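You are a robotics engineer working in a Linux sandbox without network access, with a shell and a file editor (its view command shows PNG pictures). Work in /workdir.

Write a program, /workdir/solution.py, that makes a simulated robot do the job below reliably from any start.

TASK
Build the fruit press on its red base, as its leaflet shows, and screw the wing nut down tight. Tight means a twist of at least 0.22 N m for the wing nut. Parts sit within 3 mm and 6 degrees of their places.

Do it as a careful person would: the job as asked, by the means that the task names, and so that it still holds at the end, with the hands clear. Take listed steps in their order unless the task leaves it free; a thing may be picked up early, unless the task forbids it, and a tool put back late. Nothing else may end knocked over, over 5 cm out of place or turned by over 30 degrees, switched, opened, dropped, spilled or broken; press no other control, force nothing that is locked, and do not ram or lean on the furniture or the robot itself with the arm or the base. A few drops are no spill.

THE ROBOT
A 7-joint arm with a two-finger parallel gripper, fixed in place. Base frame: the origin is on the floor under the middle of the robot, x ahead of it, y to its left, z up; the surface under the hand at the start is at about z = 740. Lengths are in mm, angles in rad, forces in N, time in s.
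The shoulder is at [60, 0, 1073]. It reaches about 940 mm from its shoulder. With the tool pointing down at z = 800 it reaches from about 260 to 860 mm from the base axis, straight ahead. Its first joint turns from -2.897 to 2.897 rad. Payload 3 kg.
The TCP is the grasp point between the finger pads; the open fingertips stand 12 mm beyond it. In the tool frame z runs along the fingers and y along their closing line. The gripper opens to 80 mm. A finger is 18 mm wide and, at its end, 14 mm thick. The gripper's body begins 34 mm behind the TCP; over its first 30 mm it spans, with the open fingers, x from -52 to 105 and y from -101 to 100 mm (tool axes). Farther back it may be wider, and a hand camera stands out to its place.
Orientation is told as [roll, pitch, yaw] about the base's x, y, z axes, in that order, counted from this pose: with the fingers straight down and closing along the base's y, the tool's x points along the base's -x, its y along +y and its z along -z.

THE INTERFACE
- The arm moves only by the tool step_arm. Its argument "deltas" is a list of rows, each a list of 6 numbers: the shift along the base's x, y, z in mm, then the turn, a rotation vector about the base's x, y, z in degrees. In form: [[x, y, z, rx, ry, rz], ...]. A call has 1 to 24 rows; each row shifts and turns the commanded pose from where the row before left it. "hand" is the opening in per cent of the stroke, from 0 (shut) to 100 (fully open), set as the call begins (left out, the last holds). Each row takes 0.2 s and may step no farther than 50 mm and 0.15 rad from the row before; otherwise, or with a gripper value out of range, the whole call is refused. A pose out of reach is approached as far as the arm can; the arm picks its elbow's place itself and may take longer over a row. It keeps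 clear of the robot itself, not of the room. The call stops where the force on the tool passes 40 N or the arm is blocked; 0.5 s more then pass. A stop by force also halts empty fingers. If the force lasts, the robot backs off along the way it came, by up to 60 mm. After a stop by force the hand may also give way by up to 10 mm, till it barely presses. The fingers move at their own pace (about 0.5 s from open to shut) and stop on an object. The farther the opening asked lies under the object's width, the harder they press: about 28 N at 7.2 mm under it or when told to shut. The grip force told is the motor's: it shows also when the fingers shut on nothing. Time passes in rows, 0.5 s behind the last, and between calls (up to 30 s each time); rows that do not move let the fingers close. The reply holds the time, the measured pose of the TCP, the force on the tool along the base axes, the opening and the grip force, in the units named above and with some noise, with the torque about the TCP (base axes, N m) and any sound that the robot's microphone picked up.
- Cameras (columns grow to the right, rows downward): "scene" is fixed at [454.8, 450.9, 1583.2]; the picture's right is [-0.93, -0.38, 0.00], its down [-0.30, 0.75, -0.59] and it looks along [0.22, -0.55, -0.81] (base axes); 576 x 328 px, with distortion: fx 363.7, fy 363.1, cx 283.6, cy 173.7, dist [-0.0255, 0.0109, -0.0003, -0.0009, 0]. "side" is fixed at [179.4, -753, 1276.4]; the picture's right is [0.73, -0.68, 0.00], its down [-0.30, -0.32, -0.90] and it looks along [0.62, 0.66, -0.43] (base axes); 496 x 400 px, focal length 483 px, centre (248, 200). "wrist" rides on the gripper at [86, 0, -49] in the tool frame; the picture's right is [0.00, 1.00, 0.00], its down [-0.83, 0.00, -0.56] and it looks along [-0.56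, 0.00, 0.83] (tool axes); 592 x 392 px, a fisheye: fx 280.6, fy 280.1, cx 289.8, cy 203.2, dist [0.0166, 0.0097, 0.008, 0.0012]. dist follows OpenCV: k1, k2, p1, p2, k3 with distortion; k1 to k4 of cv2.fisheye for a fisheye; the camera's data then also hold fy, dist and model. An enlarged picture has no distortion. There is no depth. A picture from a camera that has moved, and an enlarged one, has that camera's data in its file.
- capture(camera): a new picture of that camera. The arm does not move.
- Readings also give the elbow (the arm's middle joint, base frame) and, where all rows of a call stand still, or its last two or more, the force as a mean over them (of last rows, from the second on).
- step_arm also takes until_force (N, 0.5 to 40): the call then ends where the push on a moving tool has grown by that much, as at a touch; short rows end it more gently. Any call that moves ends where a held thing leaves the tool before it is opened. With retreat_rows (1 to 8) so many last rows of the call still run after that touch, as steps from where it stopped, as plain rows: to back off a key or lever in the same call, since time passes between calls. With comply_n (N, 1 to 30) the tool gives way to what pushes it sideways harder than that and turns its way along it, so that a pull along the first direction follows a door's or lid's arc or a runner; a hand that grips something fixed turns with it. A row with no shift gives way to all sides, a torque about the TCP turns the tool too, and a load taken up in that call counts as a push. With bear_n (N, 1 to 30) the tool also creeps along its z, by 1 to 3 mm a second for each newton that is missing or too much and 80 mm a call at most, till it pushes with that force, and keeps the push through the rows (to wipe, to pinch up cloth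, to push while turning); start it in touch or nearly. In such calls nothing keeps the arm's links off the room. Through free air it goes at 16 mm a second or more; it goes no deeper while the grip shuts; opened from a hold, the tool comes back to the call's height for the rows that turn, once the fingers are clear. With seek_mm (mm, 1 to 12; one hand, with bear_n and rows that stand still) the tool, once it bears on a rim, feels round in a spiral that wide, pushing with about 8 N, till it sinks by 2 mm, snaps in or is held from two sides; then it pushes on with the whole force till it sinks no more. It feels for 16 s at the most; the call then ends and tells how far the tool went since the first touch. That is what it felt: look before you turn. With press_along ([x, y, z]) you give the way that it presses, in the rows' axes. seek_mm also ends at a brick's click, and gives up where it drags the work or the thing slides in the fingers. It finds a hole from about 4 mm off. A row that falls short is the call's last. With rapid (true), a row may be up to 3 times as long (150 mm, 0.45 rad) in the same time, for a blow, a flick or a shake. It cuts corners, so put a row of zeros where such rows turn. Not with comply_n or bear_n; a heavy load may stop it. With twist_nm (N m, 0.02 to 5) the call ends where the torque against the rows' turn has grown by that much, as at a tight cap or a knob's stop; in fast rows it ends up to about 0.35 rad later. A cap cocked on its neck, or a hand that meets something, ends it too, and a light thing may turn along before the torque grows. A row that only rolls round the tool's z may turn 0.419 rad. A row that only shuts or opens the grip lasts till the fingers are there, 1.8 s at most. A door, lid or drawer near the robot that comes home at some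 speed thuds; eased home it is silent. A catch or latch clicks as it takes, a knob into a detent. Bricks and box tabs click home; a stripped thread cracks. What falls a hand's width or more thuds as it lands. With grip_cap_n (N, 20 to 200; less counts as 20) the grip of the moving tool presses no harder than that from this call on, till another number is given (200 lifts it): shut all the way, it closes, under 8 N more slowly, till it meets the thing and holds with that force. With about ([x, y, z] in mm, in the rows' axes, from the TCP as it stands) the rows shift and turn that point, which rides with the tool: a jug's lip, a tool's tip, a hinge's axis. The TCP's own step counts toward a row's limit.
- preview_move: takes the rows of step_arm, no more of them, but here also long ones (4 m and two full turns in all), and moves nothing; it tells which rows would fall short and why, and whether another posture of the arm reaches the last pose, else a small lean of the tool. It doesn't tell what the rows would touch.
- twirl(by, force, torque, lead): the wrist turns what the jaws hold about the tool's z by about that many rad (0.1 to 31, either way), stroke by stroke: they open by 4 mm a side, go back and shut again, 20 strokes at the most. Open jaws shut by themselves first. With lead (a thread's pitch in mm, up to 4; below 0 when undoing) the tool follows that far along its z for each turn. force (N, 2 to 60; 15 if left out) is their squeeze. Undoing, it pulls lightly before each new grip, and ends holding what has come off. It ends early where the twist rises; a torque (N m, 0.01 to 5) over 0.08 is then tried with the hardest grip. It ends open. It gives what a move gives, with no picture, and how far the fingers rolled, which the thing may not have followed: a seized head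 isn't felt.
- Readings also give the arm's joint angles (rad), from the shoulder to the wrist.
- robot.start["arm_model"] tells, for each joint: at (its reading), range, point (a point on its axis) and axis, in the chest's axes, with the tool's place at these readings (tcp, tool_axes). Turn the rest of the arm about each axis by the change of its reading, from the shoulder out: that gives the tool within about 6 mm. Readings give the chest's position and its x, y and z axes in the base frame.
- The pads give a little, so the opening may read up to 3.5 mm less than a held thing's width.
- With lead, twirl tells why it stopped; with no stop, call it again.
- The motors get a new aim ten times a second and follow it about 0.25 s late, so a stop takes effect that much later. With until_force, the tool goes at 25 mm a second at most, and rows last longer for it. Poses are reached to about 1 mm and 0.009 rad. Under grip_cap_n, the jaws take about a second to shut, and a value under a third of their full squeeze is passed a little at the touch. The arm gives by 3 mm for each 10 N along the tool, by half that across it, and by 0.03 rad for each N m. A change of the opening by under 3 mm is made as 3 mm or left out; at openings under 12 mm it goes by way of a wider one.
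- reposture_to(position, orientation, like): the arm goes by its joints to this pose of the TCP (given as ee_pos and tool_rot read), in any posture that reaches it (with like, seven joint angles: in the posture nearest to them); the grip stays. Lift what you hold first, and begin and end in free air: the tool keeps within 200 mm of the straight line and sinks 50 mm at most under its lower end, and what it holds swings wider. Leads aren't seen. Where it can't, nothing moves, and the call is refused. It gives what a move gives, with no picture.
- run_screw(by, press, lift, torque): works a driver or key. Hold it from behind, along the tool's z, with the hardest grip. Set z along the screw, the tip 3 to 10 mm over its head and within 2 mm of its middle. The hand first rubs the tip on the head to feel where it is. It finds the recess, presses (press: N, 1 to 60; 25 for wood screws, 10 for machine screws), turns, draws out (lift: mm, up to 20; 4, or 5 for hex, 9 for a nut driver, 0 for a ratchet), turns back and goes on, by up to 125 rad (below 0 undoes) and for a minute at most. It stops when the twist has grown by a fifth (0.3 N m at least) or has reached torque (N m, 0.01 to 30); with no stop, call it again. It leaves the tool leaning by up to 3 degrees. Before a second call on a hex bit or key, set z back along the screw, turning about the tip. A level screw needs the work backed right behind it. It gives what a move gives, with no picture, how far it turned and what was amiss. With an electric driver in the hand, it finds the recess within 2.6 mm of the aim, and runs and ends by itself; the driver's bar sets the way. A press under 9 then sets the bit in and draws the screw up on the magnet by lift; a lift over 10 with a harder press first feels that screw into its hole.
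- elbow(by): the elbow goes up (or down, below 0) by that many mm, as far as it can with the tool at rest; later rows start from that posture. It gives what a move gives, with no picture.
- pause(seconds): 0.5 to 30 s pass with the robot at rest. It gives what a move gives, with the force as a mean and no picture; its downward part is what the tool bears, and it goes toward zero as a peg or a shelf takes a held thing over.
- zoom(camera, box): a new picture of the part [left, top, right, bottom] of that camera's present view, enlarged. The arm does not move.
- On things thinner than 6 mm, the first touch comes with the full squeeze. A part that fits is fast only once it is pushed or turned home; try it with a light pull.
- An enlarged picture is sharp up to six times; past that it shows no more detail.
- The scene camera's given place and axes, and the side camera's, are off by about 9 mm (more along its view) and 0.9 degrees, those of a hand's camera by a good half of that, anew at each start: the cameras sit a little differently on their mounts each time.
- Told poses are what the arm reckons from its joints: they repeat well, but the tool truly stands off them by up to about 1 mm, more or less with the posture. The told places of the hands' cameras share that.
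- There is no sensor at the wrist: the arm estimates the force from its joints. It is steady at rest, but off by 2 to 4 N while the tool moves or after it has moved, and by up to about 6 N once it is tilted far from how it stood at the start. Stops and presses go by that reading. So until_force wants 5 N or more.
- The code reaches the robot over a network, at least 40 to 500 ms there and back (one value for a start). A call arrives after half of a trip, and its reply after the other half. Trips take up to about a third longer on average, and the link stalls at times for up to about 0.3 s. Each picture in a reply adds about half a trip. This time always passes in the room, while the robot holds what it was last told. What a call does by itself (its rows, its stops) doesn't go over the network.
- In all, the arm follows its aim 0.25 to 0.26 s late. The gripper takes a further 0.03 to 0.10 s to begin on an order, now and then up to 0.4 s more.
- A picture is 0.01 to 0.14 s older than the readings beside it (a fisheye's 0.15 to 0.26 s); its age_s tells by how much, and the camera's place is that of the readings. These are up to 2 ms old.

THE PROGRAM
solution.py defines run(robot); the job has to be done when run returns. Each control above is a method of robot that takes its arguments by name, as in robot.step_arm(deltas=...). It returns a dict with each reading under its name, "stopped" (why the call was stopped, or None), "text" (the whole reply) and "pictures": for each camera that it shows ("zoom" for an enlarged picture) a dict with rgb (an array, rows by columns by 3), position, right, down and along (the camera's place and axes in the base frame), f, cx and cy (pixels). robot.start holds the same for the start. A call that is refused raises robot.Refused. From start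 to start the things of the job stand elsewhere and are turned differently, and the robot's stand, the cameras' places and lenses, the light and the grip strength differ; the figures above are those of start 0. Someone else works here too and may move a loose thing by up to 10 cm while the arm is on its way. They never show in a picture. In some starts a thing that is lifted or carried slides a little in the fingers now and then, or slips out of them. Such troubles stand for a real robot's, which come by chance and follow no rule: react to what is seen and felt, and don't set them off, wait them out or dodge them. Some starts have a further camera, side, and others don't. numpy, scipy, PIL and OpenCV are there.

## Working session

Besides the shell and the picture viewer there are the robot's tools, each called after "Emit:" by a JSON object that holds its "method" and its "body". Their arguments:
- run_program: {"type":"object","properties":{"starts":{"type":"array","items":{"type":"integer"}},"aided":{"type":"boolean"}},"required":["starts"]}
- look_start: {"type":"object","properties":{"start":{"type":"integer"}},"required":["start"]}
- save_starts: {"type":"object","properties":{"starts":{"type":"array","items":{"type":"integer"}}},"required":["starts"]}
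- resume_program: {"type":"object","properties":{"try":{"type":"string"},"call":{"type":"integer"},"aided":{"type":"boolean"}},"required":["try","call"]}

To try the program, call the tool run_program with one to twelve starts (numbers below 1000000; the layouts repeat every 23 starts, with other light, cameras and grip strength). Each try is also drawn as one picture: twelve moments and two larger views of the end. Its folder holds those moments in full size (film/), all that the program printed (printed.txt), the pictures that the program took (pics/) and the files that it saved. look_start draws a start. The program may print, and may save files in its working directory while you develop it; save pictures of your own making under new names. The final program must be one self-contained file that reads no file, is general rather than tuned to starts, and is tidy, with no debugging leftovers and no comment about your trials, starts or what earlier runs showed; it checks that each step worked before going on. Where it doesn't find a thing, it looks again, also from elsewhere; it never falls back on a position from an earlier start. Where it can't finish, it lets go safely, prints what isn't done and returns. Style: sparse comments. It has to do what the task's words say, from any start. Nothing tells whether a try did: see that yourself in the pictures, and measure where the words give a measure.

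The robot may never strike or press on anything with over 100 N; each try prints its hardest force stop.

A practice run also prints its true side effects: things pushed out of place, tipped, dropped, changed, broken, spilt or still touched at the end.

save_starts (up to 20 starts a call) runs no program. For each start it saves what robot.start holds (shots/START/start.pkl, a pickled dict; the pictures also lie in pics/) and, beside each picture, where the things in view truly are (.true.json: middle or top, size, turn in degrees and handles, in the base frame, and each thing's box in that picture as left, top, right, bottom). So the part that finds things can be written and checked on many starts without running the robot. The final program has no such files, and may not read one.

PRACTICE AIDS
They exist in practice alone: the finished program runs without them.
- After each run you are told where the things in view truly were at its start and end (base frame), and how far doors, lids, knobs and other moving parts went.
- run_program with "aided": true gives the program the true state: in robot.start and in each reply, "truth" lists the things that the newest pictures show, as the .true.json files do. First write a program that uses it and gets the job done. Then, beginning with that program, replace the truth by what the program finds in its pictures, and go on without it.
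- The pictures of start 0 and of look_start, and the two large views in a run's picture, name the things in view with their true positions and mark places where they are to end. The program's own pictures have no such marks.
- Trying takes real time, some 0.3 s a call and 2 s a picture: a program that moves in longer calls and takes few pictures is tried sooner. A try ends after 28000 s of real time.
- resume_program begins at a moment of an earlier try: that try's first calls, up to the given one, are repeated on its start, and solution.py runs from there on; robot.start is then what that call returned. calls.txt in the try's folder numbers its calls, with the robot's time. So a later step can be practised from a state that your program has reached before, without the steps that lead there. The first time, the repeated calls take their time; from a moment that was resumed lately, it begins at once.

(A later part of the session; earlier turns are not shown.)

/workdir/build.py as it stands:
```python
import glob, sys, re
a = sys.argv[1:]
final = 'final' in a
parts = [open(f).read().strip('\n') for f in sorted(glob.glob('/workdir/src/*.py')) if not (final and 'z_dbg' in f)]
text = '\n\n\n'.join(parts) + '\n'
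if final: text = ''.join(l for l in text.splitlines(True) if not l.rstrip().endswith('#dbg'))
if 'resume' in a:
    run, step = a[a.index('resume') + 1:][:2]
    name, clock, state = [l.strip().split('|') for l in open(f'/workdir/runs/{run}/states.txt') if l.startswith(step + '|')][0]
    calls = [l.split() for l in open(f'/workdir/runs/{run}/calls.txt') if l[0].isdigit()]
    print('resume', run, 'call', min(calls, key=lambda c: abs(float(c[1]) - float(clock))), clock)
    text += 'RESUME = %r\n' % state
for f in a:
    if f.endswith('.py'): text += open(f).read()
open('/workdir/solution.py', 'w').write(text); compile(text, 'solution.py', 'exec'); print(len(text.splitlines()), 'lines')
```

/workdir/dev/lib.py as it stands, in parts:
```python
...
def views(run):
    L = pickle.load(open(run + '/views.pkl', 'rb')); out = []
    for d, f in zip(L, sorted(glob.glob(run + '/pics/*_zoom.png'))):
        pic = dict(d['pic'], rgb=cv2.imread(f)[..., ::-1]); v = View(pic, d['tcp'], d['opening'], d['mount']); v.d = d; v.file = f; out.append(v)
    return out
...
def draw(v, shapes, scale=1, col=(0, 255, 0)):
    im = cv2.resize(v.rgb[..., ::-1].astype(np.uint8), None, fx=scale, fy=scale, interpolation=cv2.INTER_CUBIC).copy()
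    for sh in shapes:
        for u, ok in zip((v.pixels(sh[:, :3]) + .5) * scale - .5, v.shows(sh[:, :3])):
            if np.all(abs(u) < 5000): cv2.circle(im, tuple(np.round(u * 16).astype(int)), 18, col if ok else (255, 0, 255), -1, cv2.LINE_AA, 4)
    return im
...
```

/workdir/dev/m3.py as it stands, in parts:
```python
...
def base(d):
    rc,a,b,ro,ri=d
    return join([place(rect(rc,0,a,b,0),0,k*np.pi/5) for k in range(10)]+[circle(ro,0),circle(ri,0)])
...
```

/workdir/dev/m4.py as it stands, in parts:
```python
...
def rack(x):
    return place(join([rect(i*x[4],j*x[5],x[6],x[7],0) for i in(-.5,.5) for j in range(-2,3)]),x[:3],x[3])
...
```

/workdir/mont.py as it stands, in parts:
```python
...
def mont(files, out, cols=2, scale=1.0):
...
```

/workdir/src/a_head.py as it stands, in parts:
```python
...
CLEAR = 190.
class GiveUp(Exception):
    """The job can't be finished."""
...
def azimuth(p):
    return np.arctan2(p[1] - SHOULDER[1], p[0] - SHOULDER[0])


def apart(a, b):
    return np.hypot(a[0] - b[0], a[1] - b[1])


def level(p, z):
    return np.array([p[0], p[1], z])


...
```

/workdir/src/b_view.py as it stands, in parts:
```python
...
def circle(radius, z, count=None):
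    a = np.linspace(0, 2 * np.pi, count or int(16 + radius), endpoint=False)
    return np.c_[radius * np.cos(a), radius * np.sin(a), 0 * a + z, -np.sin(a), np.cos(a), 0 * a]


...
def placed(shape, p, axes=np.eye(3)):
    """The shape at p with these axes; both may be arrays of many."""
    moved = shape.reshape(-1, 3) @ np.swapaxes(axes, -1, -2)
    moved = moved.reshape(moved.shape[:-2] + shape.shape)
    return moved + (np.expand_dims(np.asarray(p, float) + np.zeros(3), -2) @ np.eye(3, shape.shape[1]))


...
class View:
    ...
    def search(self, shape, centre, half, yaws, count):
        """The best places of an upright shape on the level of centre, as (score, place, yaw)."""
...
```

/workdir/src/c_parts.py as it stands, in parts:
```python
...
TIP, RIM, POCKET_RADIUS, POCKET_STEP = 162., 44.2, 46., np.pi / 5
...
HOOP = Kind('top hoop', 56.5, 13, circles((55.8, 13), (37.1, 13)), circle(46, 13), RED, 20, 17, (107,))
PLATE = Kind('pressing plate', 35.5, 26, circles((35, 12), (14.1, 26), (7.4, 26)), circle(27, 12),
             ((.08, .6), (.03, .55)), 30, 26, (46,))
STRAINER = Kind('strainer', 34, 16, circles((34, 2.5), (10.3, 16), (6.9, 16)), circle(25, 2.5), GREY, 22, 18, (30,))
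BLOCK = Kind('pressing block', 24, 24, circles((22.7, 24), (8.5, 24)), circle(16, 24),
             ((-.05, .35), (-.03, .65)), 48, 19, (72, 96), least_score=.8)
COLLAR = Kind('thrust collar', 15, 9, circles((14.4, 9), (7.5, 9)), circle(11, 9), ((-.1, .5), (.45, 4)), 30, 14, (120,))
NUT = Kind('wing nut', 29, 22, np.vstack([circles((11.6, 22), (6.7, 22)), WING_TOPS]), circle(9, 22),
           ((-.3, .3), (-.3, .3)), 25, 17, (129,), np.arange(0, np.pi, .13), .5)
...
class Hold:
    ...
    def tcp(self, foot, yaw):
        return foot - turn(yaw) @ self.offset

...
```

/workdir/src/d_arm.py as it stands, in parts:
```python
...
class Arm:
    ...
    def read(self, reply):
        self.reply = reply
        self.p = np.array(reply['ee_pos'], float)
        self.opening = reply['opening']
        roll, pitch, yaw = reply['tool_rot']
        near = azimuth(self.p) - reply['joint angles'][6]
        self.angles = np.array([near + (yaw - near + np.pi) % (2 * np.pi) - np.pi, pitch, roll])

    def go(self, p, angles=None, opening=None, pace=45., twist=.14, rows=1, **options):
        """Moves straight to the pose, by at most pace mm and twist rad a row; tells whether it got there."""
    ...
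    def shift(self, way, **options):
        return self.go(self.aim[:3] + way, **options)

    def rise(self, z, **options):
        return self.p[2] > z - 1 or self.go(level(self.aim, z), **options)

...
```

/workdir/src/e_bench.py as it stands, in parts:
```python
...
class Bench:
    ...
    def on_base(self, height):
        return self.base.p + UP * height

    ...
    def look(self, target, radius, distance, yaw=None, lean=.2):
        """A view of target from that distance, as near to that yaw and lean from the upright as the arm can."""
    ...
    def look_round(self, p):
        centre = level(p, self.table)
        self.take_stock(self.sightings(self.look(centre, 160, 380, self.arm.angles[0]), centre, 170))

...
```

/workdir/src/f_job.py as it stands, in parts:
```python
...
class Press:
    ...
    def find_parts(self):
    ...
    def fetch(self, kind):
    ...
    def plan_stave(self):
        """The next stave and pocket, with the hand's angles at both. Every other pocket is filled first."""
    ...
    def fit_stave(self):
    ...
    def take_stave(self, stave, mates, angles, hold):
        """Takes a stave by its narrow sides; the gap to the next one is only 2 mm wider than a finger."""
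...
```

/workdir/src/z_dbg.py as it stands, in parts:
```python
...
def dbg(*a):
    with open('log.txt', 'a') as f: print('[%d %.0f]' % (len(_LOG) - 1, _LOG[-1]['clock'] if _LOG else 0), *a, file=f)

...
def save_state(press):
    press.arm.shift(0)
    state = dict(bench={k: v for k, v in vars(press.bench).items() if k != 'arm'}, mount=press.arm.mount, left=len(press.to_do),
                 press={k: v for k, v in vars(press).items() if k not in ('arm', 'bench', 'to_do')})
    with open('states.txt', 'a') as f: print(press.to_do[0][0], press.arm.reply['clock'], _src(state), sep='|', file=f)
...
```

```bash
cd /workdir; ls runs/023_start9/film; grep -n "collar" runs/023_start3/log.txt; sed -n '/held thrust collar/,+2p' runs/023_start3/log.txt | head -5; grep calibrated runs/023_start*/log.txt; cat > dev/t10.py <<'E'
exec(open('/workdir/dev/lib.py').read())
V = views('runs/023_start3')
b = np.array([float(x) for x in __import__('re').search(r'calibrated \[(.*?)\]', open('runs/023_start3/log.txt').read()).group(1).split()])
ims = [draw(V[i], [placed(circle(5, TIP), b[:3])], 1) for i in (61, 62, 63, 64, 65)]
mont(ims, 'pics/m1.png', 3, .8)
E
python3 dev/t10.py; awk '$1>478 && $1<500' runs/023_start3/moves.txt | cut -c1-200
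```

```text
00_0s.png
01_24s.png
02_52s.png
03_88s.png
04_110s.png
05_144s.png
06_178s.png
07_223s.png
08_278s.png
09_361s.png
10_447s.png
11_531s.png
9:[14 64] stock [('hoop', [530.9, -6.2], 0.96), ('plate', [569.6, -324.4], 0.92), ('strainer', [571.4, -151.2], 0.86), ('block', [809.5, -205.9], 0.95), ('block', [782.2, -305.5], 0.95), ('collar', [796.4, -415.1], 0.95), ('nut', [600.5, 143.4], 0.74)]
88:[61 474] grip thrust collar -5.4 53.89 [ 796.41 -415.14  756.15] [-0.51 -0.4   0.  ] 46
90:[63 489] held thrust collar [ 3.   0.  -0.8] -4.4 deg 0.82
92:[64 496] held thrust collar [-0.   -0.02  0.03] -0.0 deg 0.84
100:[65 522] held thrust collar [0.3  0.25 0.77] 5.2 deg 0.89
[63 489] held thrust collar [ 3.   0.  -0.8] -4.4 deg 0.82
[63 489] touched 7.4 of 45.5 [0 0]
[64 496] held thrust collar [-0.   -0.02  0.03] -0.0 deg 0.84
[65 522] held thrust collar [0.3  0.25 0.77] 5.2 deg 0.89
[65 522] touched 6.0 of 45.5 [0 0]
runs/023_start10/log.txt:[6 30] calibrated [610.41  49.73 739.79  -0.    -1.56   0.41  -3.66   0.07  -0.05  -0.14] 0.9055390702274976
runs/023_start11/log.txt:[6 33] calibrated [610.27  50.11 740.    -0.   -10.4    1.18   4.89  -0.37   0.09   0.21] 0.8574307304785894
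runs/023_start3/log.txt:[6 28] calibrated [ 709.8  -100.34  739.6     0.      0.89   -3.2    13.25   -0.04   -0.04   -0.4 ] 0.9204747774480713
runs/023_start4/log.txt:[7 38] calibrated [609.97 149.32 739.82   0.01  -2.83   2.47   1.09  -0.58  -0.27   0.38] 0.8862512363996043
runs/023_start5/log.txt:[7 31] calibrated [610.16 250.04 739.93  -0.    -0.98  -2.13  -5.57   0.4   -1.27  -0.41] 0.884272997032641
runs/023_start6/log.txt:[6 30] calibrated [610.16  50.03 739.7   -0.    -0.01  -1.21   1.65  -0.06  -0.28   0.17] 0.8184965380811078
runs/023_start7/log.txt:[6 36] calibrated [660.56  -0.64 740.51   0.     0.93  -2.2    0.67   0.55   0.71   0.02] 0.8847675568743818
runs/023_start8/log.txt:[6 31] calibrated [660.09 -99.79 740.21  -0.     7.81  -1.54  -4.79   0.07   0.84   0.37] 0.8877349159248269
runs/023_start9/log.txt:[6 30] calibrated [659.92 -49.1  739.89  -0.    -0.11  -6.6    2.52  -0.14  -0.04   0.78] 0.844213649851632
478.9 1 [ 1. -1. -6.  0.  0.  0.] {} -> [ 797.7 -416.4  779.9] [-0.52 -0.4  -0.  ] F [-0.2, -0.8, 0.5] [0.12, 0.13, 0.24] op 45.6 elb [368.8, -106.0, 1069.8] 
480.4 5 [ -0.    0.1 -24.    0.    0.    0. ] {'until_force': 7} -> [ 797.9 -415.6  756. ] [-0.51 -0.4  -0.  ] F [-0.9, -2.1, 1.0] [0.26, 0.07, 0.18] op 45.6 elb [366.1, -112.0, 1050.1] 
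481.6 2 [0. 0. 0. 0. 0. 0.] {'hand': 0.0} -> [ 797.5 -416.   755.9] [-0.52 -0.4   0.01] F [-1.0, -1.9, 0.5] [0.24, 0.0, 0.17] op 28.6 elb [366.0, -112.9, 1049.8] 
482.4 1 [0. 0. 3. 0. 0. 0.] {} -> [ 797.9 -415.2  758.2] [-0.52 -0.4   0.01] F [-1.1, -1.2, -0.1] [0.13, 0.06, 0.03] op 28.6 elb [365.8, -112.1, 1051.9] 
483.7 3 [ 0.  0. 40.  0.  0.  0.] {} -> [ 798.  -415.6  798.4] [-0.52 -0.4   0.01] F [-2.6, -0.7, -0.1] [0.18, -0.23, 0.12] op 28.6 elb [370.0, -103.2, 1084.9] 
484.9 3 [  0.    0.  130.8   0.    0.    0. ] {} -> [ 797.7 -416.   928.4] [-0.52 -0.4   0.  ] F [-1.5, -1.2, 0.2] [0.22, 0.1, 0.27] op 28.3 elb [363.0, -85.9, 1158.0] 
485.6 1 [-2.9 -0.2 14.2  0.1  0.1 -0. ] {} -> [ 794.4 -416.2  944.1] [-0.52 -0.4   0.01] F [-1.1, -1.9, 0.0] [0.2, -0.14, 0.24] op 28.3 elb [361.0, -83.0, 1168.9] 
487.8 8 [-85.1 315.7  -0.1  -0.2  -0.   20.8] {} -> [ 710.  -101.1  943.4] [-0.15 -0.4   0.  ] F [-1.1, -1.4, 0.9] [0.07, 0.0, 0.19] op 28.3 elb [259.2, 75.1, 1321.1] 
488.6 1 [ -0.1   0.2 -11.7   0.    0.    0. ] {} -> [ 710.1 -100.1  931.7] [-0.15 -0.4   0.  ] F [-0.7, -0.2, 0.9] [0.1, 0.12, 0.21] op 28.3 elb [265.0, 78.8, 1314.9] 
489.4 1 [0. 0. 0. 0. 0. 0.] {} -> [ 709.8 -100.   931.6] [-0.15 -0.4   0.  ] F [-0.9, -0.5, 0.9] [0.07, 0.09, 0.19] op 28.3 elb [265.0, 78.8, 1314.9] 
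490.5 1 [-3.1  0.4  0.9 -0.7 -4.3 -0. ] {} -> [707.2 -99.4 933. ] [-0.15 -0.48  0.  ] F [-0.7, -0.5, 1.2] [0.03, 0.02, 0.15] op 28.3 elb [260.9, 72.9, 1320.0] 
491.2 1 [-0.1 -0.1 -4.1  0.   0.   0. ] {} -> [ 706.8 -100.2  928.7] [-0.15 -0.48  0.  ] F [-1.2, -0.6, 1.4] [0.08, 0.04, 0.21] op 28.3 elb [262.9, 72.1, 1319.0] 
492.0 1 [-0.   0.1 -6.   0.   0.   0. ] {} -> [ 707.  -100.1  922.8] [-0.15 -0.48  0.  ] F [-1.2, -0.5, 0.9] [0.07, 0.04, 0.2] op 28.3 elb [266.0, 71.9, 1315.8] 
493.6 16 [ -0.1   0.  -45.5   0.    0.    0. ] {'until_force': 7} -> [707.1 -99.7 915.3] [-0.15 -0.48  0.  ] F [-1.1, -1.1, 2.2] [0.07, 0.04, 0.03] op 28.3 elb [269.9, 72.1, 1313.2] ['stopped in row 5
494.4 1 [-0.4 -0.2  7.4  0.   0.   0. ] {} -> [ 706.4 -100.3  923.1] [-0.15 -0.48  0.  ] F [-1.8, -0.8, 0.7] [0.17, -0.1, 0.08] op 28.3 elb [266.1, 70.9, 1317.0] 
495.1 1 [0.1 0.1 9.9 0.  0.  0. ] {} -> [ 706.6 -100.1  932.1] [-0.15 -0.48  0.  ] F [-1.5, -1.4, -0.1] [0.23, 0.01, 0.19] op 28.3 elb [261.2, 71.1, 1320.9] 
495.9 1 [0. 0. 0. 0. 0. 0.] {} -> [ 706.6 -100.3  932.1] [-0.15 -0.48  0.  ] F [-1.6, -1.7, 0.0] [0.25, 0.02, 0.19] op 28.3 elb [261.2, 71.1, 1320.9] 
496.9 1 [ 0.   0.1  0.2 -0.1  0.2 -0.1] {} -> [ 706.6 -100.3  932.1] [-0.15 -0.48  0.  ] F [-1.6, -1.6, 0.0] [0.25, 0.01, 0.19] op 28.3 elb [261.2, 71.1, 1320.9] 
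497.6 1 [ 0.   0.1 -3.9  0.   0.   0. ] {} -> [ 706.7 -100.4  928.7] [-0.15 -0.48  0.  ] F [-1.2, -1.9, 0.5] [0.22, 0.01, 0.24] op 28.3 elb [262.9, 70.9, 1319.1] 
498.4 1 [ 0.   0.1 -6.   0.   0.   0. ] {} -> [706.3 -99.8 923. ] [-0.15 -0.48  0.  ] F [-1.3, -2.1, 0.1] [0.35, 0.11, 0.35] op 28.3 elb [265.0, 71.0, 1317.0] 
```

View /workdir/runs/023_start9/film.png

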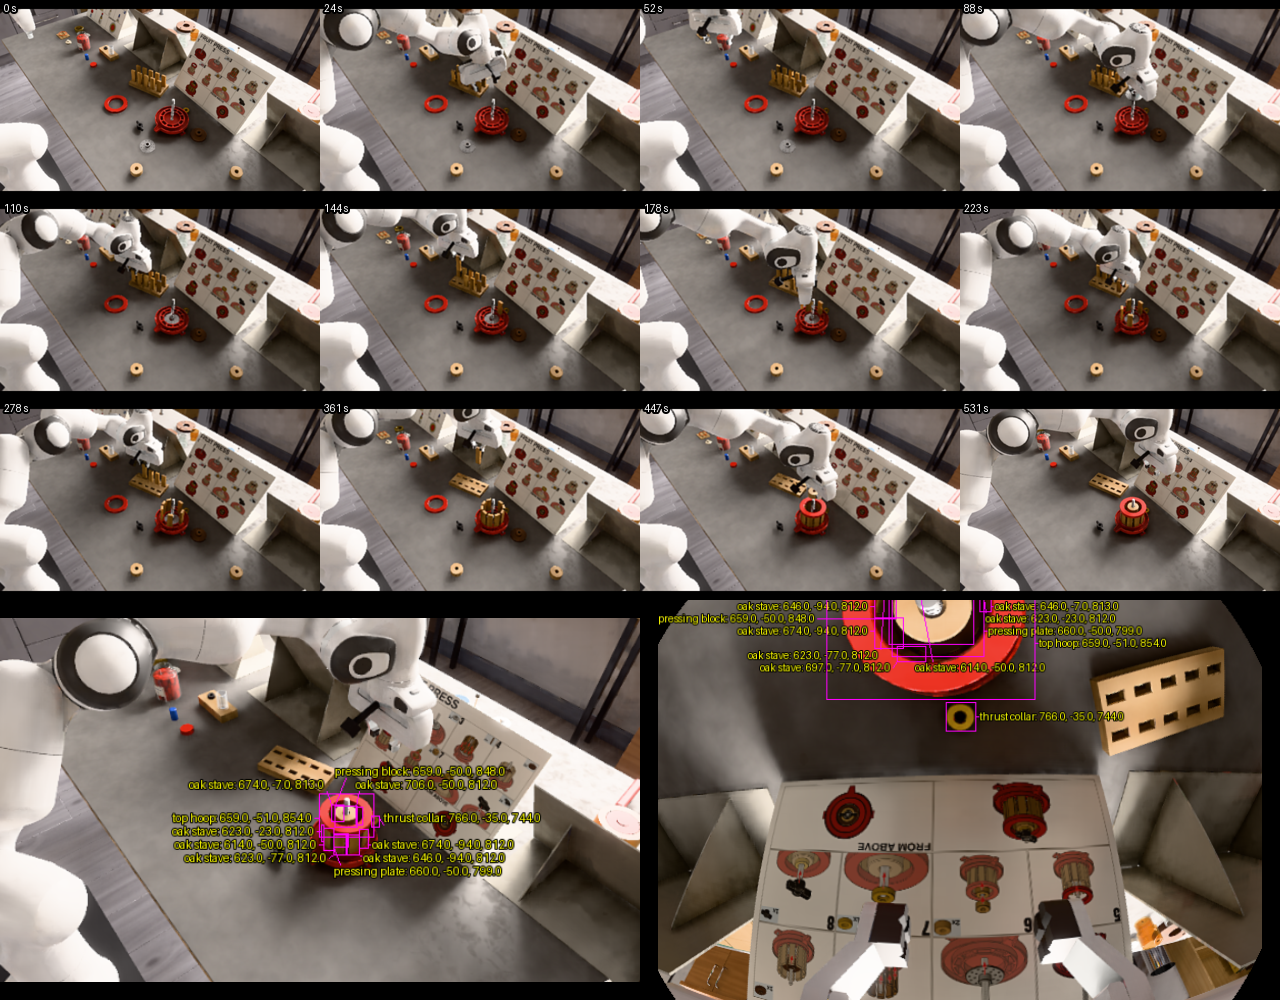

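View /workdir/pics/m1.png

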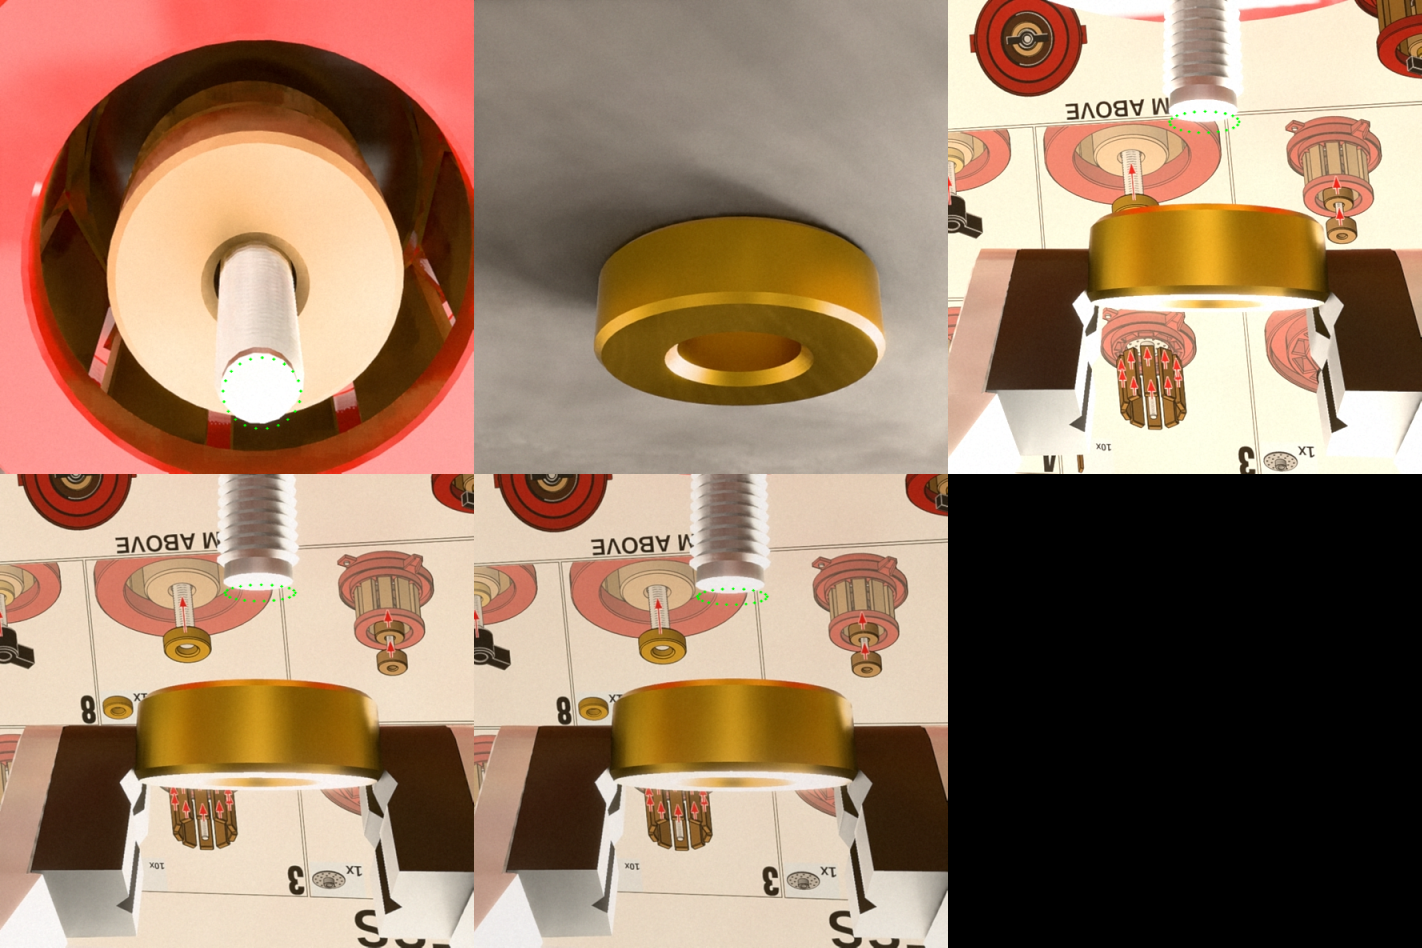

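```bash
cd /workdir; cat > dev/x_drop.py <<'E'
def experiment(press):
    arm, bench = press.arm, press.bench
    press.find_parts()
    rng = np.random.default_rng(int(bench.base.p[0] * 7 + abs(bench.rack.p[1]) * 13))
    def things(): return arm.reply.get('truth') or []
    def drop(hold, name, height, fr):
        goal = hold.tcp(bench.on_base(height), arm.angles[0])
        arm.rise(goal[2])
        arm.go(arm.aim[:3] + fr * (goal - arm.aim[:3]), arm.aim[3:] + [rng.uniform(-.4, .4), 0, 0])
        where = arm.p.copy()
        try: arm.shift((goal - where) / np.linalg.norm(goal - where + .01) * 40, opening=arm.opening + 8)
        except Dropped: pass
        arm.shift(0, rows=6)
        first = len(_LOG)
        centre = level(where, bench.table + 20)
        for swing, lean in ((0, .05), (-1.3, .45), (0, .6), (1.3, .45)):
            bench.look(centre, 190, 380, azimuth(centre) + swing, lean)
        dbg('DROP', name, first, where, 'from spindle %.0f' % apart(where, bench.base.p))
        save_state(press)
        return where
    def rings(kinds):
        for kind in kinds:
            for n in range(2):
                if not any(p.kind is kind for p in bench.loose): break
                try:
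                    hold = press.fetch(kind)
                    d = apart(arm.p, bench.base.p)
                    where = drop(hold, kind.name, TIP + 22, rng.uniform(0, max(.05, 1 - 135 / d)) if n == 0 else rng.uniform(0, .9))
                    bench.look_round(where)
                except (Missed, GiveUp) as e:
                    dbg('missed', e); arm.rise(bench.table + CLEAR, opening=70)
    def staves(n):
        for _ in range(n):
            try:
                stave, mates, angles, hold, k, yaw = press.plan_stave()
                press.take_stave(stave, mates, angles, hold)
                drop(hold, 'stave', 125, rng.uniform(0, .95))
            except (Missed, GiveUp) as e:
                dbg('missed', e); arm.rise(bench.table + CLEAR, opening=70)
                if stave in bench.racked: bench.racked.remove(stave)
    rings([STRAINER])
    for _ in range(3): press.fit_stave()
    staves(3)
    rings([PLATE, BLOCK, COLLAR, NUT, HOOP])
    staves(3)
    raise GiveUp('experiment over')
E
python3 build.py dev/x_drop.py
```

```text
1054 lines
```

Emit:
{"method": "run_program", "body": {"starts": [1,3,4,6,7,8], "aided": true}}

```text
start 1: the program ran to its end; ended at 925 s after 606 calls; force stops 0; side effects: fp hoop was dropped, not set down; fp nut was dropped, not set down; fp strainer was dropped, not set down; picture: runs/024_start1/film.png
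truly, at the start (base frame, mm): oak stave middle [688.0, 187.0, 788.0], turned 145.0 degrees; oak stave middle [666.0, 156.0, 788.0], turned 145.0 degrees; oak stave middle [644.0, 124.0, 788.0], turned 145.0 degrees; oak stave middle [622.0, 93.0, 788.0], turned 145.0 degrees; oak stave middle [600.0, 62.0, 788.0], turned 145.0 degrees; oak stave middle [726.0, 160.0, 788.0], turned 145.0 degrees; oak stave middle [704.0, 129.0, 788.0], turned 145.0 degrees; oak stave middle [682.0, 98.0, 788.0], turned 145.0 degrees; oak stave middle [660.0, 67.0, 788.0], turned 145.0 degrees; oak stave middle [638.0, 36.0, 788.0], turned 145.0 degrees; strainer plate middle [379.0, -283.0, 748.0], turned -81.0 degrees; pressing plate middle [558.0, -309.0, 753.0], turned -76.0 degrees; pressing block middle [655.0, -457.0, 752.0], turned -127.0 degrees; pressing block middle [717.0, -210.0, 752.0], turned -154.0 degrees; thrust collar middle [518.0, -473.0, 744.0], turned -103.0 degrees; top hoop middle [407.0, -99.0, 746.0], turned 172.0 degrees
truly, at the end (base frame, mm): oak stave middle [583.0, -31.0, 750.0], turned 70.0 degrees; oak stave middle [655.0, 107.0, 765.0], turned 37.0 degrees; oak stave middle [681.0, -3.0, 745.0], turned -71.0 degrees; oak stave middle [573.0, -123.0, 812.0], turned 144.0 degrees; oak stave middle [624.0, -106.0, 812.0], turned 72.0 degrees; oak stave middle [725.0, 159.0, 788.0], turned 145.0 degrees; oak stave middle [704.0, 128.0, 788.0], turned 145.0 degrees; oak stave middle [681.0, 97.0, 788.0], turned 145.0 degrees; oak stave middle [602.0, 16.0, 759.0], turned 69.0 degrees; oak stave middle [573.0, -177.0, 812.0], turned -144.0 degrees; strainer plate middle [513.0, -206.0, 748.0], turned -50.0 degrees; pressing plate middle [550.0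, -338.0, 758.0], turned 60.0 degrees; pressing block middle [655.0, -457.0, 752.0], turned -127.0 degrees; pressing block middle [653.0, -174.0, 796.0], turned -135.0 degrees; thrust collar middle [566.0, -382.0, 750.0], turned -93.0 degrees; top hoop middle [436.0, -132.0, 746.0], turned 170.0 degrees
Stopped: experiment over. Not done: find the parts, strainer, stave 1, stave 2, stave 3, stave 4, stave 5, stave 6, stave 7, stave 8, stave 9, stave 10, pressing plate, top hoop, pressing block, pressing block, thrust collar, wing nut, tighten the wing nut

start 3: the program ran to its end; ended at 716 s after 601 calls; force stops 0; side effects: fp hoop was dropped, not set down; fp strainer was dropped, not set down; fp nut was dropped, not set down; picture: runs/024_start3/film.png
truly, at the start (base frame, mm): oak stave middle [733.0, 220.0, 788.0], turned 159.0 degrees; oak stave middle [719.0, 185.0, 788.0], turned 159.0 degrees; oak stave middle [706.0, 149.0, 788.0], turned 159.0 degrees; oak stave middle [692.0, 114.0, 788.0], turned 159.0 degrees; oak stave middle [678.0, 78.0, 788.0], turned 159.0 degrees; oak stave middle [776.0, 204.0, 788.0], turned 159.0 degrees; oak stave middle [762.0, 168.0, 788.0], turned 159.0 degrees; oak stave middle [749.0, 133.0, 788.0], turned 159.0 degrees; oak stave middle [735.0, 97.0, 788.0], turned 159.0 degrees; oak stave middle [721.0, 62.0, 788.0], turned 159.0 degrees; strainer plate middle [572.0, -151.0, 748.0], turned -153.0 degrees; pressing plate middle [569.0, -324.0, 753.0], turned -99.0 degrees; pressing block middle [809.0, -204.0, 752.0], turned -65.0 degrees; pressing block middle [782.0, -304.0, 752.0], turned -103.0 degrees; thrust collar middle [797.0, -415.0, 744.0], turned -9.0 degrees; top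 hoop middle [531.0, -6.0, 746.0], turned -42.0 degrees
truly, at the end (base frame, mm): oak stave middle [784.0, 55.0, 755.0], turned -18.0 degrees; oak stave middle [752.0, 18.0, 745.0], turned -27.0 degrees; oak stave middle [704.0, 8.0, 782.0], turned 175.0 degrees; oak stave middle [724.0, -56.0, 812.0], turned 72.0 degrees; oak stave middle [756.0, -100.0, 812.0], turned 0.0 degrees; oak stave middle [776.0, 204.0, 788.0], turned 159.0 degrees; oak stave middle [780.0, 16.0, 763.0], turned -26.0 degrees; oak stave middle [779.0, 0.0, 751.0], turned -31.0 degrees; oak stave middle [690.0, -89.0, 789.0], turned 177.0 degrees; oak stave middle [673.0, -73.0, 812.0], turned 144.0 degrees; strainer plate middle [442.0, -302.0, 748.0], turned 31.0 degrees; pressing plate middle [594.0, -333.0, 753.0], turned 60.0 degrees; pressing block middle [807.0, -199.0, 752.0], turned -84.0 degrees; pressing block middle [772.0, -289.0, 752.0], turned -91.0 degrees; thrust collar middle [746.0, -235.0, 744.0], turned -19.0 degrees; top hoop middle [550.0, -32.0, 746.0], turned -15.0 degrees
Stopped: experiment over. Not done: find the parts, strainer, stave 1, stave 2, stave 3, stave 4, stave 5, stave 6, stave 7, stave 8, stave 9, stave 10, pressing plate, top hoop, pressing block, pressing block, thrust collar, wing nut, tighten the wing nut

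start 4: the program ran to its end; ended at 319 s after 227 calls; force stops 0; side effects: fp stave4 is still touched; picture: runs/024_start4/film.png
truly, at the start (base frame, mm): oak stave middle [687.0, 435.0, 788.0], turned -177.0 degrees; oak stave middle [689.0, 397.0, 788.0], turned -177.0 degrees; oak stave middle [691.0, 359.0, 788.0], turned -177.0 degrees; oak stave middle [692.0, 321.0, 788.0], turned -177.0 degrees; oak stave middle [694.0, 283.0, 788.0], turned -177.0 degrees; oak stave middle [733.0, 437.0, 788.0], turned -177.0 degrees; oak stave middle [735.0, 399.0, 788.0], turned -177.0 degrees; oak stave middle [737.0, 361.0, 788.0], turned -177.0 degrees; oak stave middle [738.0, 323.0, 788.0], turned -177.0 degrees; oak stave middle [740.0, 285.0, 788.0], turned -177.0 degrees; strainer plate middle [429.0, 19.0, 748.0], turned 54.0 degrees; pressing plate middle [660.0, -179.0, 753.0], turned 98.0 degrees; pressing block middle [686.0, 1.0, 752.0], turned -123.0 degrees; pressing block middle [526.0, -153.0, 752.0], turned 58.0 degrees; thrust collar middle [527.0, 55.0, 744.0], turned 62.0 degrees; top hoop middle [446.0, 274.0, 746.0], turned -31.0 degrees
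truly, at the end (base frame, mm): oak stave middle [687.0, 435.0, 788.0], turned -177.0 degrees; oak stave middle [689.0, 397.0, 788.0], turned -177.0 degrees; oak stave middle [691.0, 359.0, 788.0], turned -177.0 degrees; oak stave middle [571.0, 174.0, 960.0], turned 145.0 degrees; oak stave middle [656.0, 150.0, 812.0], turned 1.0 degrees; oak stave middle [733.0, 437.0, 788.0], turned -177.0 degrees; oak stave middle [735.0, 399.0, 788.0], turned -177.0 degrees; oak stave middle [737.0, 361.0, 788.0], turned -177.0 degrees; oak stave middle [738.0, 323.0, 788.0], turned -177.0 degrees; oak stave middle [740.0, 285.0, 788.0], turned -177.0 degrees; strainer plate middle [435.0, -31.0, 748.0], turned 78.0 degrees; pressing plate middle [660.0, -179.0, 753.0], turned 98.0 degrees; pressing block middle [686.0, 1.0, 752.0], turned -123.0 degrees; pressing block middle [526.0, -153.0, 752.0], turned 58.0 degrees; thrust collar middle [530.0, 55.0, 744.0], turned 63.0 degrees; top hoop middle [446.0, 274.0, 746.0], turned -31.0 degrees
Stopped: the stave does not go into its place. Not done: find the parts, strainer, stave 1, stave 2, stave 3, stave 4, stave 5, stave 6, stave 7, stave 8, stave 9, stave 10, pressing plate, top hoop, pressing block, pressing block, thrust collar, wing nut, tighten the wing nut

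start 6: the program ran to its end; ended at 712 s after 550 calls; force stops 2, the hardest at 50 N; side effects: fp hoop was dropped, not set down; fp strainer was dropped, not set down; picture: runs/024_start6/film.png
truly, at the start (base frame, mm): oak stave middle [599.0, 305.0, 788.0], turned -150.0 degrees; oak stave middle [618.0, 272.0, 788.0], turned -150.0 degrees; oak stave middle [637.0, 239.0, 788.0], turned -150.0 degrees; oak stave middle [657.0, 206.0, 788.0], turned -150.0 degrees; oak stave middle [676.0, 173.0, 788.0], turned -150.0 degrees; oak stave middle [639.0, 328.0, 788.0], turned -150.0 degrees; oak stave middle [658.0, 295.0, 788.0], turned -150.0 degrees; oak stave middle [677.0, 262.0, 788.0], turned -150.0 degrees; oak stave middle [696.0, 229.0, 788.0], turned -150.0 degrees; oak stave middle [715.0, 197.0, 788.0], turned -150.0 degrees; strainer plate middle [428.0, 29.0, 748.0], turned -92.0 degrees; pressing plate middle [659.0, -129.0, 753.0], turned 47.0 degrees; pressing block middle [534.0, -35.0, 752.0], turned 42.0 degrees; pressing block middle [613.0, -241.0, 752.0], turned 140.0 degrees; thrust collar middle [747.0, -121.0, 744.0], turned 155.0 degrees; top hoop middle [443.0, 152.0, 746.0], turned 169.0 degrees
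truly, at the end (base frame, mm): oak stave middle [656.0, 50.0, 812.0], turned 2.0 degrees; oak stave middle [573.0, 77.0, 812.0], turned 144.0 degrees; oak stave middle [573.0, 23.0, 812.0], turned -144.0 degrees; oak stave middle [559.0, 131.0, 745.0], turned -56.0 degrees; oak stave middle [613.0, 63.0, 812.0], turned -139.0 degrees; oak stave middle [628.0, 216.0, 802.0], turned -128.0 degrees; oak stave middle [626.0, 277.0, 765.0], turned -138.0 degrees; oak stave middle [645.0, 26.0, 795.0], turned -163.0 degrees; oak stave middle [573.0, 180.0, 745.0], turned 174.0 degrees; oak stave middle [715.0, 196.0, 788.0], turned -150.0 degrees; strainer plate middle [501.0, 8.0, 748.0], turned -55.0 degrees; pressing plate middle [555.0, -254.0, 753.0], turned -44.0 degrees; pressing block middle [466.0, -125.0, 764.0], turned 69.0 degrees; pressing block middle [613.0, -156.0, 752.0], turned 125.0 degrees; thrust collar middle [786.0, -169.0, 744.0], turned -70.0 degrees; top hoop middle [472.0, 304.0, 746.0], turned 44.0 degrees
Stopped: experiment over. Not done: find the parts, strainer, stave 1, stave 2, stave 3, stave 4, stave 5, stave 6, stave 7, stave 8, stave 9, stave 10, pressing plate, top hoop, pressing block, pressing block, thrust collar, wing nut, tighten the wing nut

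start 7: the program ran to its end; ended at 876 s after 583 calls; force stops 0; side effects: fp nut was dropped, not set down; fp hoop was dropped, not set down; fp strainer was dropped, not set down; picture: runs/024_start7/film.png
truly, at the start (base frame, mm): oak stave middle [729.0, 268.0, 788.0], turned -179.0 degrees; oak stave middle [730.0, 230.0, 788.0], turned -179.0 degrees; oak stave middle [731.0, 192.0, 788.0], turned -179.0 degrees; oak stave middle [731.0, 154.0, 788.0], turned -179.0 degrees; oak stave middle [732.0, 116.0, 788.0], turned -179.0 degrees; oak stave middle [775.0, 269.0, 788.0], turned -179.0 degrees; oak stave middle [776.0, 231.0, 788.0], turned -179.0 degrees; oak stave middle [777.0, 193.0, 788.0], turned -179.0 degrees; oak stave middle [777.0, 155.0, 788.0], turned -179.0 degrees; oak stave middle [778.0, 117.0, 788.0], turned -179.0 degrees; strainer plate middle [576.0, -303.0, 748.0], turned -55.0 degrees; pressing plate middle [707.0, -316.0, 753.0], turned 21.0 degrees; pressing block middle [633.0, -153.0, 752.0], turned 49.0 degrees; pressing block middle [752.0, -173.0, 752.0], turned 75.0 degrees; thrust collar middle [489.0, -173.0, 744.0], turned -112.0 degrees; top hoop middle [491.0, -18.0, 746.0], turned -156.0 degrees
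truly, at the end (base frame, mm): oak stave middle [666.0, 169.0, 745.0], turned 48.0 degrees; oak stave middle [652.0, 147.0, 751.0], turned -153.0 degrees; oak stave middle [624.0, -23.0, 813.0], turned -144.0 degrees; oak stave middle [621.0, 28.0, 813.0], turned 144.0 degrees; oak stave middle [706.0, -2.0, 813.0], turned 0.0 degrees; oak stave middle [776.0, 268.0, 788.0], turned -179.0 degrees; oak stave middle [763.0, 208.0, 802.0], turned -158.0 degrees; oak stave middle [698.0, 21.0, 809.0], turned 145.0 degrees; oak stave middle [814.0, 56.0, 751.0], turned -178.0 degrees; oak stave middle [767.0, 151.0, 771.0], turned 5.0 degrees; strainer plate middle [622.0, -139.0, 772.0], turned -41.0 degrees; pressing plate middle [732.0, -262.0, 753.0], turned 4.0 degrees; pressing block middle [633.0, -154.0, 752.0], turned 49.0 degrees; pressing block middle [748.0, -204.0, 752.0], turned 34.0 degrees; thrust collar middle [566.0, -94.0, 744.0], turned -101.0 degrees; top hoop middle [642.0, -3.0, 825.0], turned -123.0 degrees
Stopped: experiment over. Not done: find the parts, strainer, stave 1, stave 2, stave 3, stave 4, stave 5, stave 6, stave 7, stave 8, stave 9, stave 10, pressing plate, top hoop, pressing block, pressing block, thrust collar, wing nut, tighten the wing nut

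start 8: the program ran to its end; ended at 729 s after 539 calls; force stops 2, the hardest at 40 N; side effects: none; picture: runs/024_start8/film.png
truly, at the start (base frame, mm): oak stave middle [700.0, 244.0, 788.0], turned 180.0 degrees; oak stave middle [700.0, 206.0, 788.0], turned 180.0 degrees; oak stave middle [699.0, 168.0, 788.0], turned 180.0 degrees; oak stave middle [699.0, 130.0, 788.0], turned 180.0 degrees; oak stave middle [699.0, 92.0, 788.0], turned 180.0 degrees; oak stave middle [746.0, 244.0, 788.0], turned 180.0 degrees; oak stave middle [746.0, 206.0, 788.0], turned 180.0 degrees; oak stave middle [745.0, 168.0, 788.0], turned 180.0 degrees; oak stave middle [745.0, 130.0, 788.0], turned 180.0 degrees; oak stave middle [745.0, 92.0, 788.0], turned 180.0 degrees; strainer plate middle [561.0, -457.0, 748.0], turned 20.0 degrees; pressing plate middle [579.0, -221.0, 753.0], turned 59.0 degrees; pressing block middle [753.0, -266.0, 752.0], turned -124.0 degrees; pressing block middle [401.0, -173.0, 752.0], turned 102.0 degrees; thrust collar middle [663.0, -386.0, 744.0], turned -103.0 degrees; top hoop middle [471.0, 20.0, 746.0], turned 103.0 degrees
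truly, at the end (base frame, mm): oak stave middle [675.0, 40.0, 782.0], turned -167.0 degrees; oak stave middle [704.0, 190.0, 771.0], turned 171.0 degrees; oak stave middle [623.0, -73.0, 812.0], turned 144.0 degrees; oak stave middle [674.0, -56.0, 812.0], turned 72.0 degrees; oak stave middle [777.0, -74.0, 745.0], turned -112.0 degrees; oak stave middle [745.0, 244.0, 788.0], turned 180.0 degrees; oak stave middle [683.0, -14.0, 782.0], turned 164.0 degrees; oak stave middle [784.0, 108.0, 759.0], turned 0.0 degrees; oak stave middle [799.0, 148.0, 756.0], turned 0.0 degrees; oak stave middle [747.0, 28.0, 745.0], turned 32.0 degrees; strainer plate middle [697.0, -116.0, 792.0], turned -65.0 degrees; pressing plate middle [628.0, -141.0, 797.0], turned 34.0 degrees; pressing block middle [753.0, -266.0, 752.0], turned -124.0 degrees; pressing block middle [482.0, -138.0, 752.0], turned 135.0 degrees; thrust collar middle [671.0, -172.0, 785.0], turned -54.0 degrees; top hoop middle [374.0, 12.0, 746.0], turned -54.0 degrees
Stopped: experiment over. Not done: find the parts, strainer, stave 1, stave 2, stave 3, stave 4, stave 5, stave 6, stave 7, stave 8, stave 9, stave 10, pressing plate, top hoop, pressing block, pressing block, thrust collar, wing nut, tighten the wing nut
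```

```bash
cd /workdir; grep -h -E "DROP|missed" runs/024_start*/log.txt | cut -c1-110; grep -A30 "stave \[" runs/024_start4/log.txt | tail -32 | cut -c1-150; cat > dev/t11.py <<'E'
exec(open('/workdir/dev/lib.py').read())
import re
for s in (1, 3, 4, 6, 7, 8):
    run = 'runs/024_start%d' % s
    V = views(run); ims = []
    for m in re.finditer(r'DROP (\D+) (\d+) \[(.*?)\]', open(run + '/log.txt').read()):
        v = V[int(m.group(2)) + 2]; im = draw(v, [placed(circle(4, 0), level([float(x) for x in m.group(3).split()], 740))])
        cv2.putText(im, m.group(1) + ' ' + m.group(2), (10, 30), 0, 1, (255, 255, 0), 2); ims.append(im)
    mont(ims, 'pics/d_%d.png' % s, 5, .7)
print(V[-1].d['truth'][:2])
E
python3 dev/t11.py
```

```text
[20 122] DROP strainer 17 [ 459.2 -237.6  941.4] from spindle 175
[26 165] DROP strainer 23 [ 508.1 -211.1  941.2] from spindle 119
[42 313] DROP stave 39 [627.1  -8.8 947.9] from spindle 142
[47 354] DROP stave 44 [651.4  35.3 947.7] from spindle 190
[48 361] missed the fingers do not go down beside the stave
[53 424] DROP pressing plate 50 [ 563.2 -291.4  948.3] from spindle 149
[59 469] DROP pressing plate 56 [ 577.4 -248.4  949.7] from spindle 104
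[65 516] DROP pressing block 62 [ 712.6 -207.9  942.4] from spindle 117
[71 564] DROP pressing block 68 [ 655.6 -175.   941.6] from spindle 52
[77 606] DROP thrust collar 74 [ 522.4 -458.8  937.9] from spindle 321
[83 649] DROP thrust collar 80 [ 550.7 -350.7  936.8] from spindle 209
[89 692] DROP wing nut 86 [476.7   7.6 940. ] from spindle 207
[95 734] DROP wing nut 92 [498.8 -18.2 941. ] from spindle 173
[101 775] DROP top hoop 98 [ 413.7 -149.   941. ] from spindle 197
[107 817] DROP top hoop 104 [ 447.3 -159.5  941.4] from spindle 163
[113 859] DROP stave 110 [649.3  69.  948.2] from spindle 222
[114 866] missed the fingers do not go down beside the stave
[119 923] DROP stave 116 [635.5 -41.2 947.6] from spindle 112
[20 100] DROP strainer 17 [ 572.2 -150.1  941.8] from spindle 146
[26 134] DROP strainer 23 [ 598.2 -142.4  941.5] from spindle 119
[43 270] DROP stave 40 [707.8  17.2 946.7] from spindle 118
[48 300] DROP stave 45 [715.8 -57.2 946.8] from spindle 44
[53 329] DROP stave 50 [711.7 -50.7 947.1] from spindle 50
[58 359] DROP pressing plate 55 [ 612.4 -256.8  949.4] from spindle 184
[64 391] DROP pressing plate 61 [ 669.3 -166.4  949.5] from spindle 78
[70 422] DROP pressing block 67 [ 809.2 -204.   941.1] from spindle 143
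[76 455] DROP pressing block 73 [ 737.4 -178.   942.6] from spindle 82
[82 489] DROP thrust collar 79 [ 753.4 -254.4  939.8] from spindle 160
[88 522] DROP wing nut 85 [606.  128.9 940.6] from spindle 252
[94 556] DROP wing nut 91 [655.9  19.2 941. ] from spindle 131
[100 589] DROP top hoop 97 [531.2 -53.6 940.1] from spindle 185
[106 620] DROP top hoop 103 [558.5 -74.4 940.9] from spindle 154
[112 655] DROP stave 109 [719.1 -41.8 946.7] from spindle 59
[117 685] DROP stave 114 [716.  -23.4 947.4] from spindle 77
[122 716] DROP stave 119 [734.6  17.8 947.2] from spindle 121
[21 127] DROP strainer 18 [477.6  54.4 943.6] from spindle 163
[27 166] DROP strainer 24 [544.2 102.4 942.2] from spindle 81
[20 105] DROP strainer 17 [473.3  34.  940.2] from spindle 138
[26 143] DROP strainer 23 [550.   42.2 941.6] from spindle 61
[41 259] DROP stave 38 [646.2 173.3 946.8] from spindle 128
[46 291] DROP stave 43 [620.4  69.6 948.1] from spindle 22
[51 323] DROP stave 48 [627.6 217.1 947.7] from spindle 168
[56 357] DROP pressing plate 53 [ 654.9 -116.2  948.1] from spindle 172
[62 394] DROP pressing plate 59 [614.5  33.1 949.2] from spindle 17
[68 431] DROP pressing block 65 [537.4 -31.1 942.6] from spindle 109
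[74 468] DROP pressing block 71 [ 613.5 -156.6  942.6] from spindle 207
[80 502] DROP thrust collar 77 [ 741.7 -114.3  937.8] from spindle 210
[86 541] DROP thrust collar 83 [661.4 -14.4 936.6] from spindle 82
[87 544] missed the hand did not get where it was sent
[87 544] missed the hand did not get where it was sent
[92 590] DROP top hoop 89 [461.7 109.8 940.4] from spindle 160
[98 628] DROP top hoop 95 [553.2  57.  939.9] from spindle 57
[100 635] missed the hand did not get where it was sent
[105 680] DROP stave 102 [623.8  94.7 946.8] from spindle 47
[110 711] DROP stave 107 [654.9 143.5 948.3] from spindle 104
[20 120] DROP strainer 17 [ 620.8 -146.3  943. ] from spindle 151
[23 134] missed it could not be taken where it was last seen
[37 265] DROP stave 34 [683.9  75.3 948.6] from spindle 79
[42 303] DROP stave 39 [712.2  51.3 948.6] from spindle 73
[47 340] DROP stave 44 [680.9  74.6 948.4] from spindle 78
[52 378] DROP pressing plate 49 [ 692.6 -223.3  950.7] from spindle 225
[58 418] DROP pressing plate 55 [673.1 -87.3 949.6] from spindle 88
[64 459] DROP pressing block 61 [ 725.3 -124.   943.3] from spindle 139
[70 503] DROP pressing block 67 [698.7 -96.4 944. ] from spindle 103
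[76 546] DROP thrust collar 73 [ 499.8 -163.   939.3] from spindle 228
[82 586] DROP thrust collar 79 [ 558.2 -104.1  938.4] from spindle 145
[88 631] DROP wing nut 85 [595.5 120.2 941.6] from spindle 137
[94 673] DROP wing nut 91 [609.   96.2 941. ] from spindle 110
[100 714] DROP top hoop 97 [521.7 -62.2 941.1] from spindle 152
[106 759] DROP top hoop 103 [624.2 -53.9 941.7] from spindle 64
[112 800] DROP stave 109 [731.8  89.7 948.3] from spindle 115
[117 837] DROP stave 114 [680.9  31.6 948.6] from spindle 38
[122 874] DROP stave 119 [766.3 208.2 947.8] from spindle 234
[20 113] DROP strainer 17 [ 578.2 -391.6  941.1] from spindle 303
[26 150] DROP strainer 23 [ 633.7 -194.9  941.6] from spindle 99
[41 274] DROP stave 38 [696.  171.  947.6] from spindle 273
[46 306] DROP stave 43 [739.8  77.6 947.2] from spindle 194
[51 340] DROP stave 48 [677.2  40.6 947.7] from spindle 141
[56 374] DROP pressing plate 53 [ 579.5 -221.6  950.6] from spindle 146
[62 413] DROP pressing plate 59 [ 626.5 -150.   950.8] from spindle 60
[68 450] DROP pressing block 65 [ 417.9 -168.9  942.7] from spindle 252
[74 487] DROP pressing block 71 [ 458.9 -147.2  943.9] from spindle 207
[80 524] DROP thrust collar 77 [ 662.9 -350.6  937.2] from spindle 251
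[86 561] DROP thrust collar 83 [ 660.7 -150.5  937.4] from spindle 51
[87 564] missed the hand did not get where it was sent
[87 564] missed the hand did not get where it was sent
[92 610] DROP top hoop 89 [511.1 -51.  941.1] from spindle 157
[98 649] DROP top hoop 95 [ 584.8 -106.6  940.6] from spindle 76
[100 657] missed it slipped out of the fingers
[105 693] DROP stave 102 [720.   85.5 948. ] from spindle 195
[110 728] DROP stave 107 [684.5 -11.4 947.3] from spindle 92
[29 174] last look [-2.69  2.59  0.  ] 0.85
[30 191] held stave [-0.64  1.05  1.06] 0.0 deg 0.95
[30 191] release [656.2 150.6 857.3] 9.2 of 9.2
[31 201] stands [-1.43  1.9   1.74] 0.82
[31 201] stave [693.78 318.78 746.02] [0.07 0.   0.  ] room 61.2 pocket 4 -0.6
[32 208] last look [-1.3   2.46  0.  ] 0.85
[32 208] touched 4.3 of 18.0 [ 0.   -0.75]
[32 208] touched 3.4 of 18.0 [0.   0.05]
[33 228] held stave [0.11 1.19 0.31] -0.3 deg 1.00
[33 228] touched 5.4 of 14.2 [0 0]
[34 237] held stave [-1.02  0.3   0.54] 0.4 deg 1.00
[34 237] touched 5.7 of 13.2 [0 0]
[34 237] touched 5.6 of 13.2 [-0.05  1.6 ]
[34 237] touched 5.3 of 13.2 [-1.41  0.76]
[34 237] touched 3.7 of 13.2 [-1.36 -0.85]
[34 237] touched 3.5 of 13.2 [ 0.06 -1.6 ]
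[34 237] touched 3.7 of 13.2 [ 1.42 -0.74]
[34 237] touched 4.4 of 13.2 [1.35 0.86]
[35 267] held stave [-0.26 -0.19  0.15] -0.1 deg 1.00
[35 267] touched 3.7 of 13.2 [0 0]
[35 267] touched 5.9 of 13.2 [-0.05  1.6 ]
[35 267] touched 4.4 of 13.2 [-1.41  0.76]
[35 267] touched 3.7 of 13.2 [-1.36 -0.85]
[35 267] touched 3.6 of 13.2 [ 0.06 -1.6 ]
[35 267] touched 3.6 of 13.2 [ 1.42 -0.74]
[35 267] touched 4.0 of 13.2 [1.35 0.86]
[35 267] touched 3.7 of 13.2 [-3.19 -0.19]
[35 267] touched 3.7 of 13.2 [-1.43 -2.86]
[35 267] touched 3.7 of 13.2 [ 1.77 -2.66]
[35 267] touched 3.7 of 13.2 [3.19 0.21]
[35 267] touched 5.0 of 13.2 [1.4  2.88]
[35 267] touched 5.6 of 13.2 [-1.8   2.65]
[{'name': 'oak stave', 'centre': [675.0, 40.0, 782.0], 'size': [10.0, 22.0, 85.0], 'yaw': -167.0, 'tilt': 0, 'foot_top_z': [740.0, 825.0]}, {'name': 'oak stave', 'centre': [704.0, 190.0, 771.0], 'size': [10.0, 22.0, 85.0], 'yaw': 171.0, 'tilt': 90, 'foot_top_z': [760.0, 782.0]}]
```

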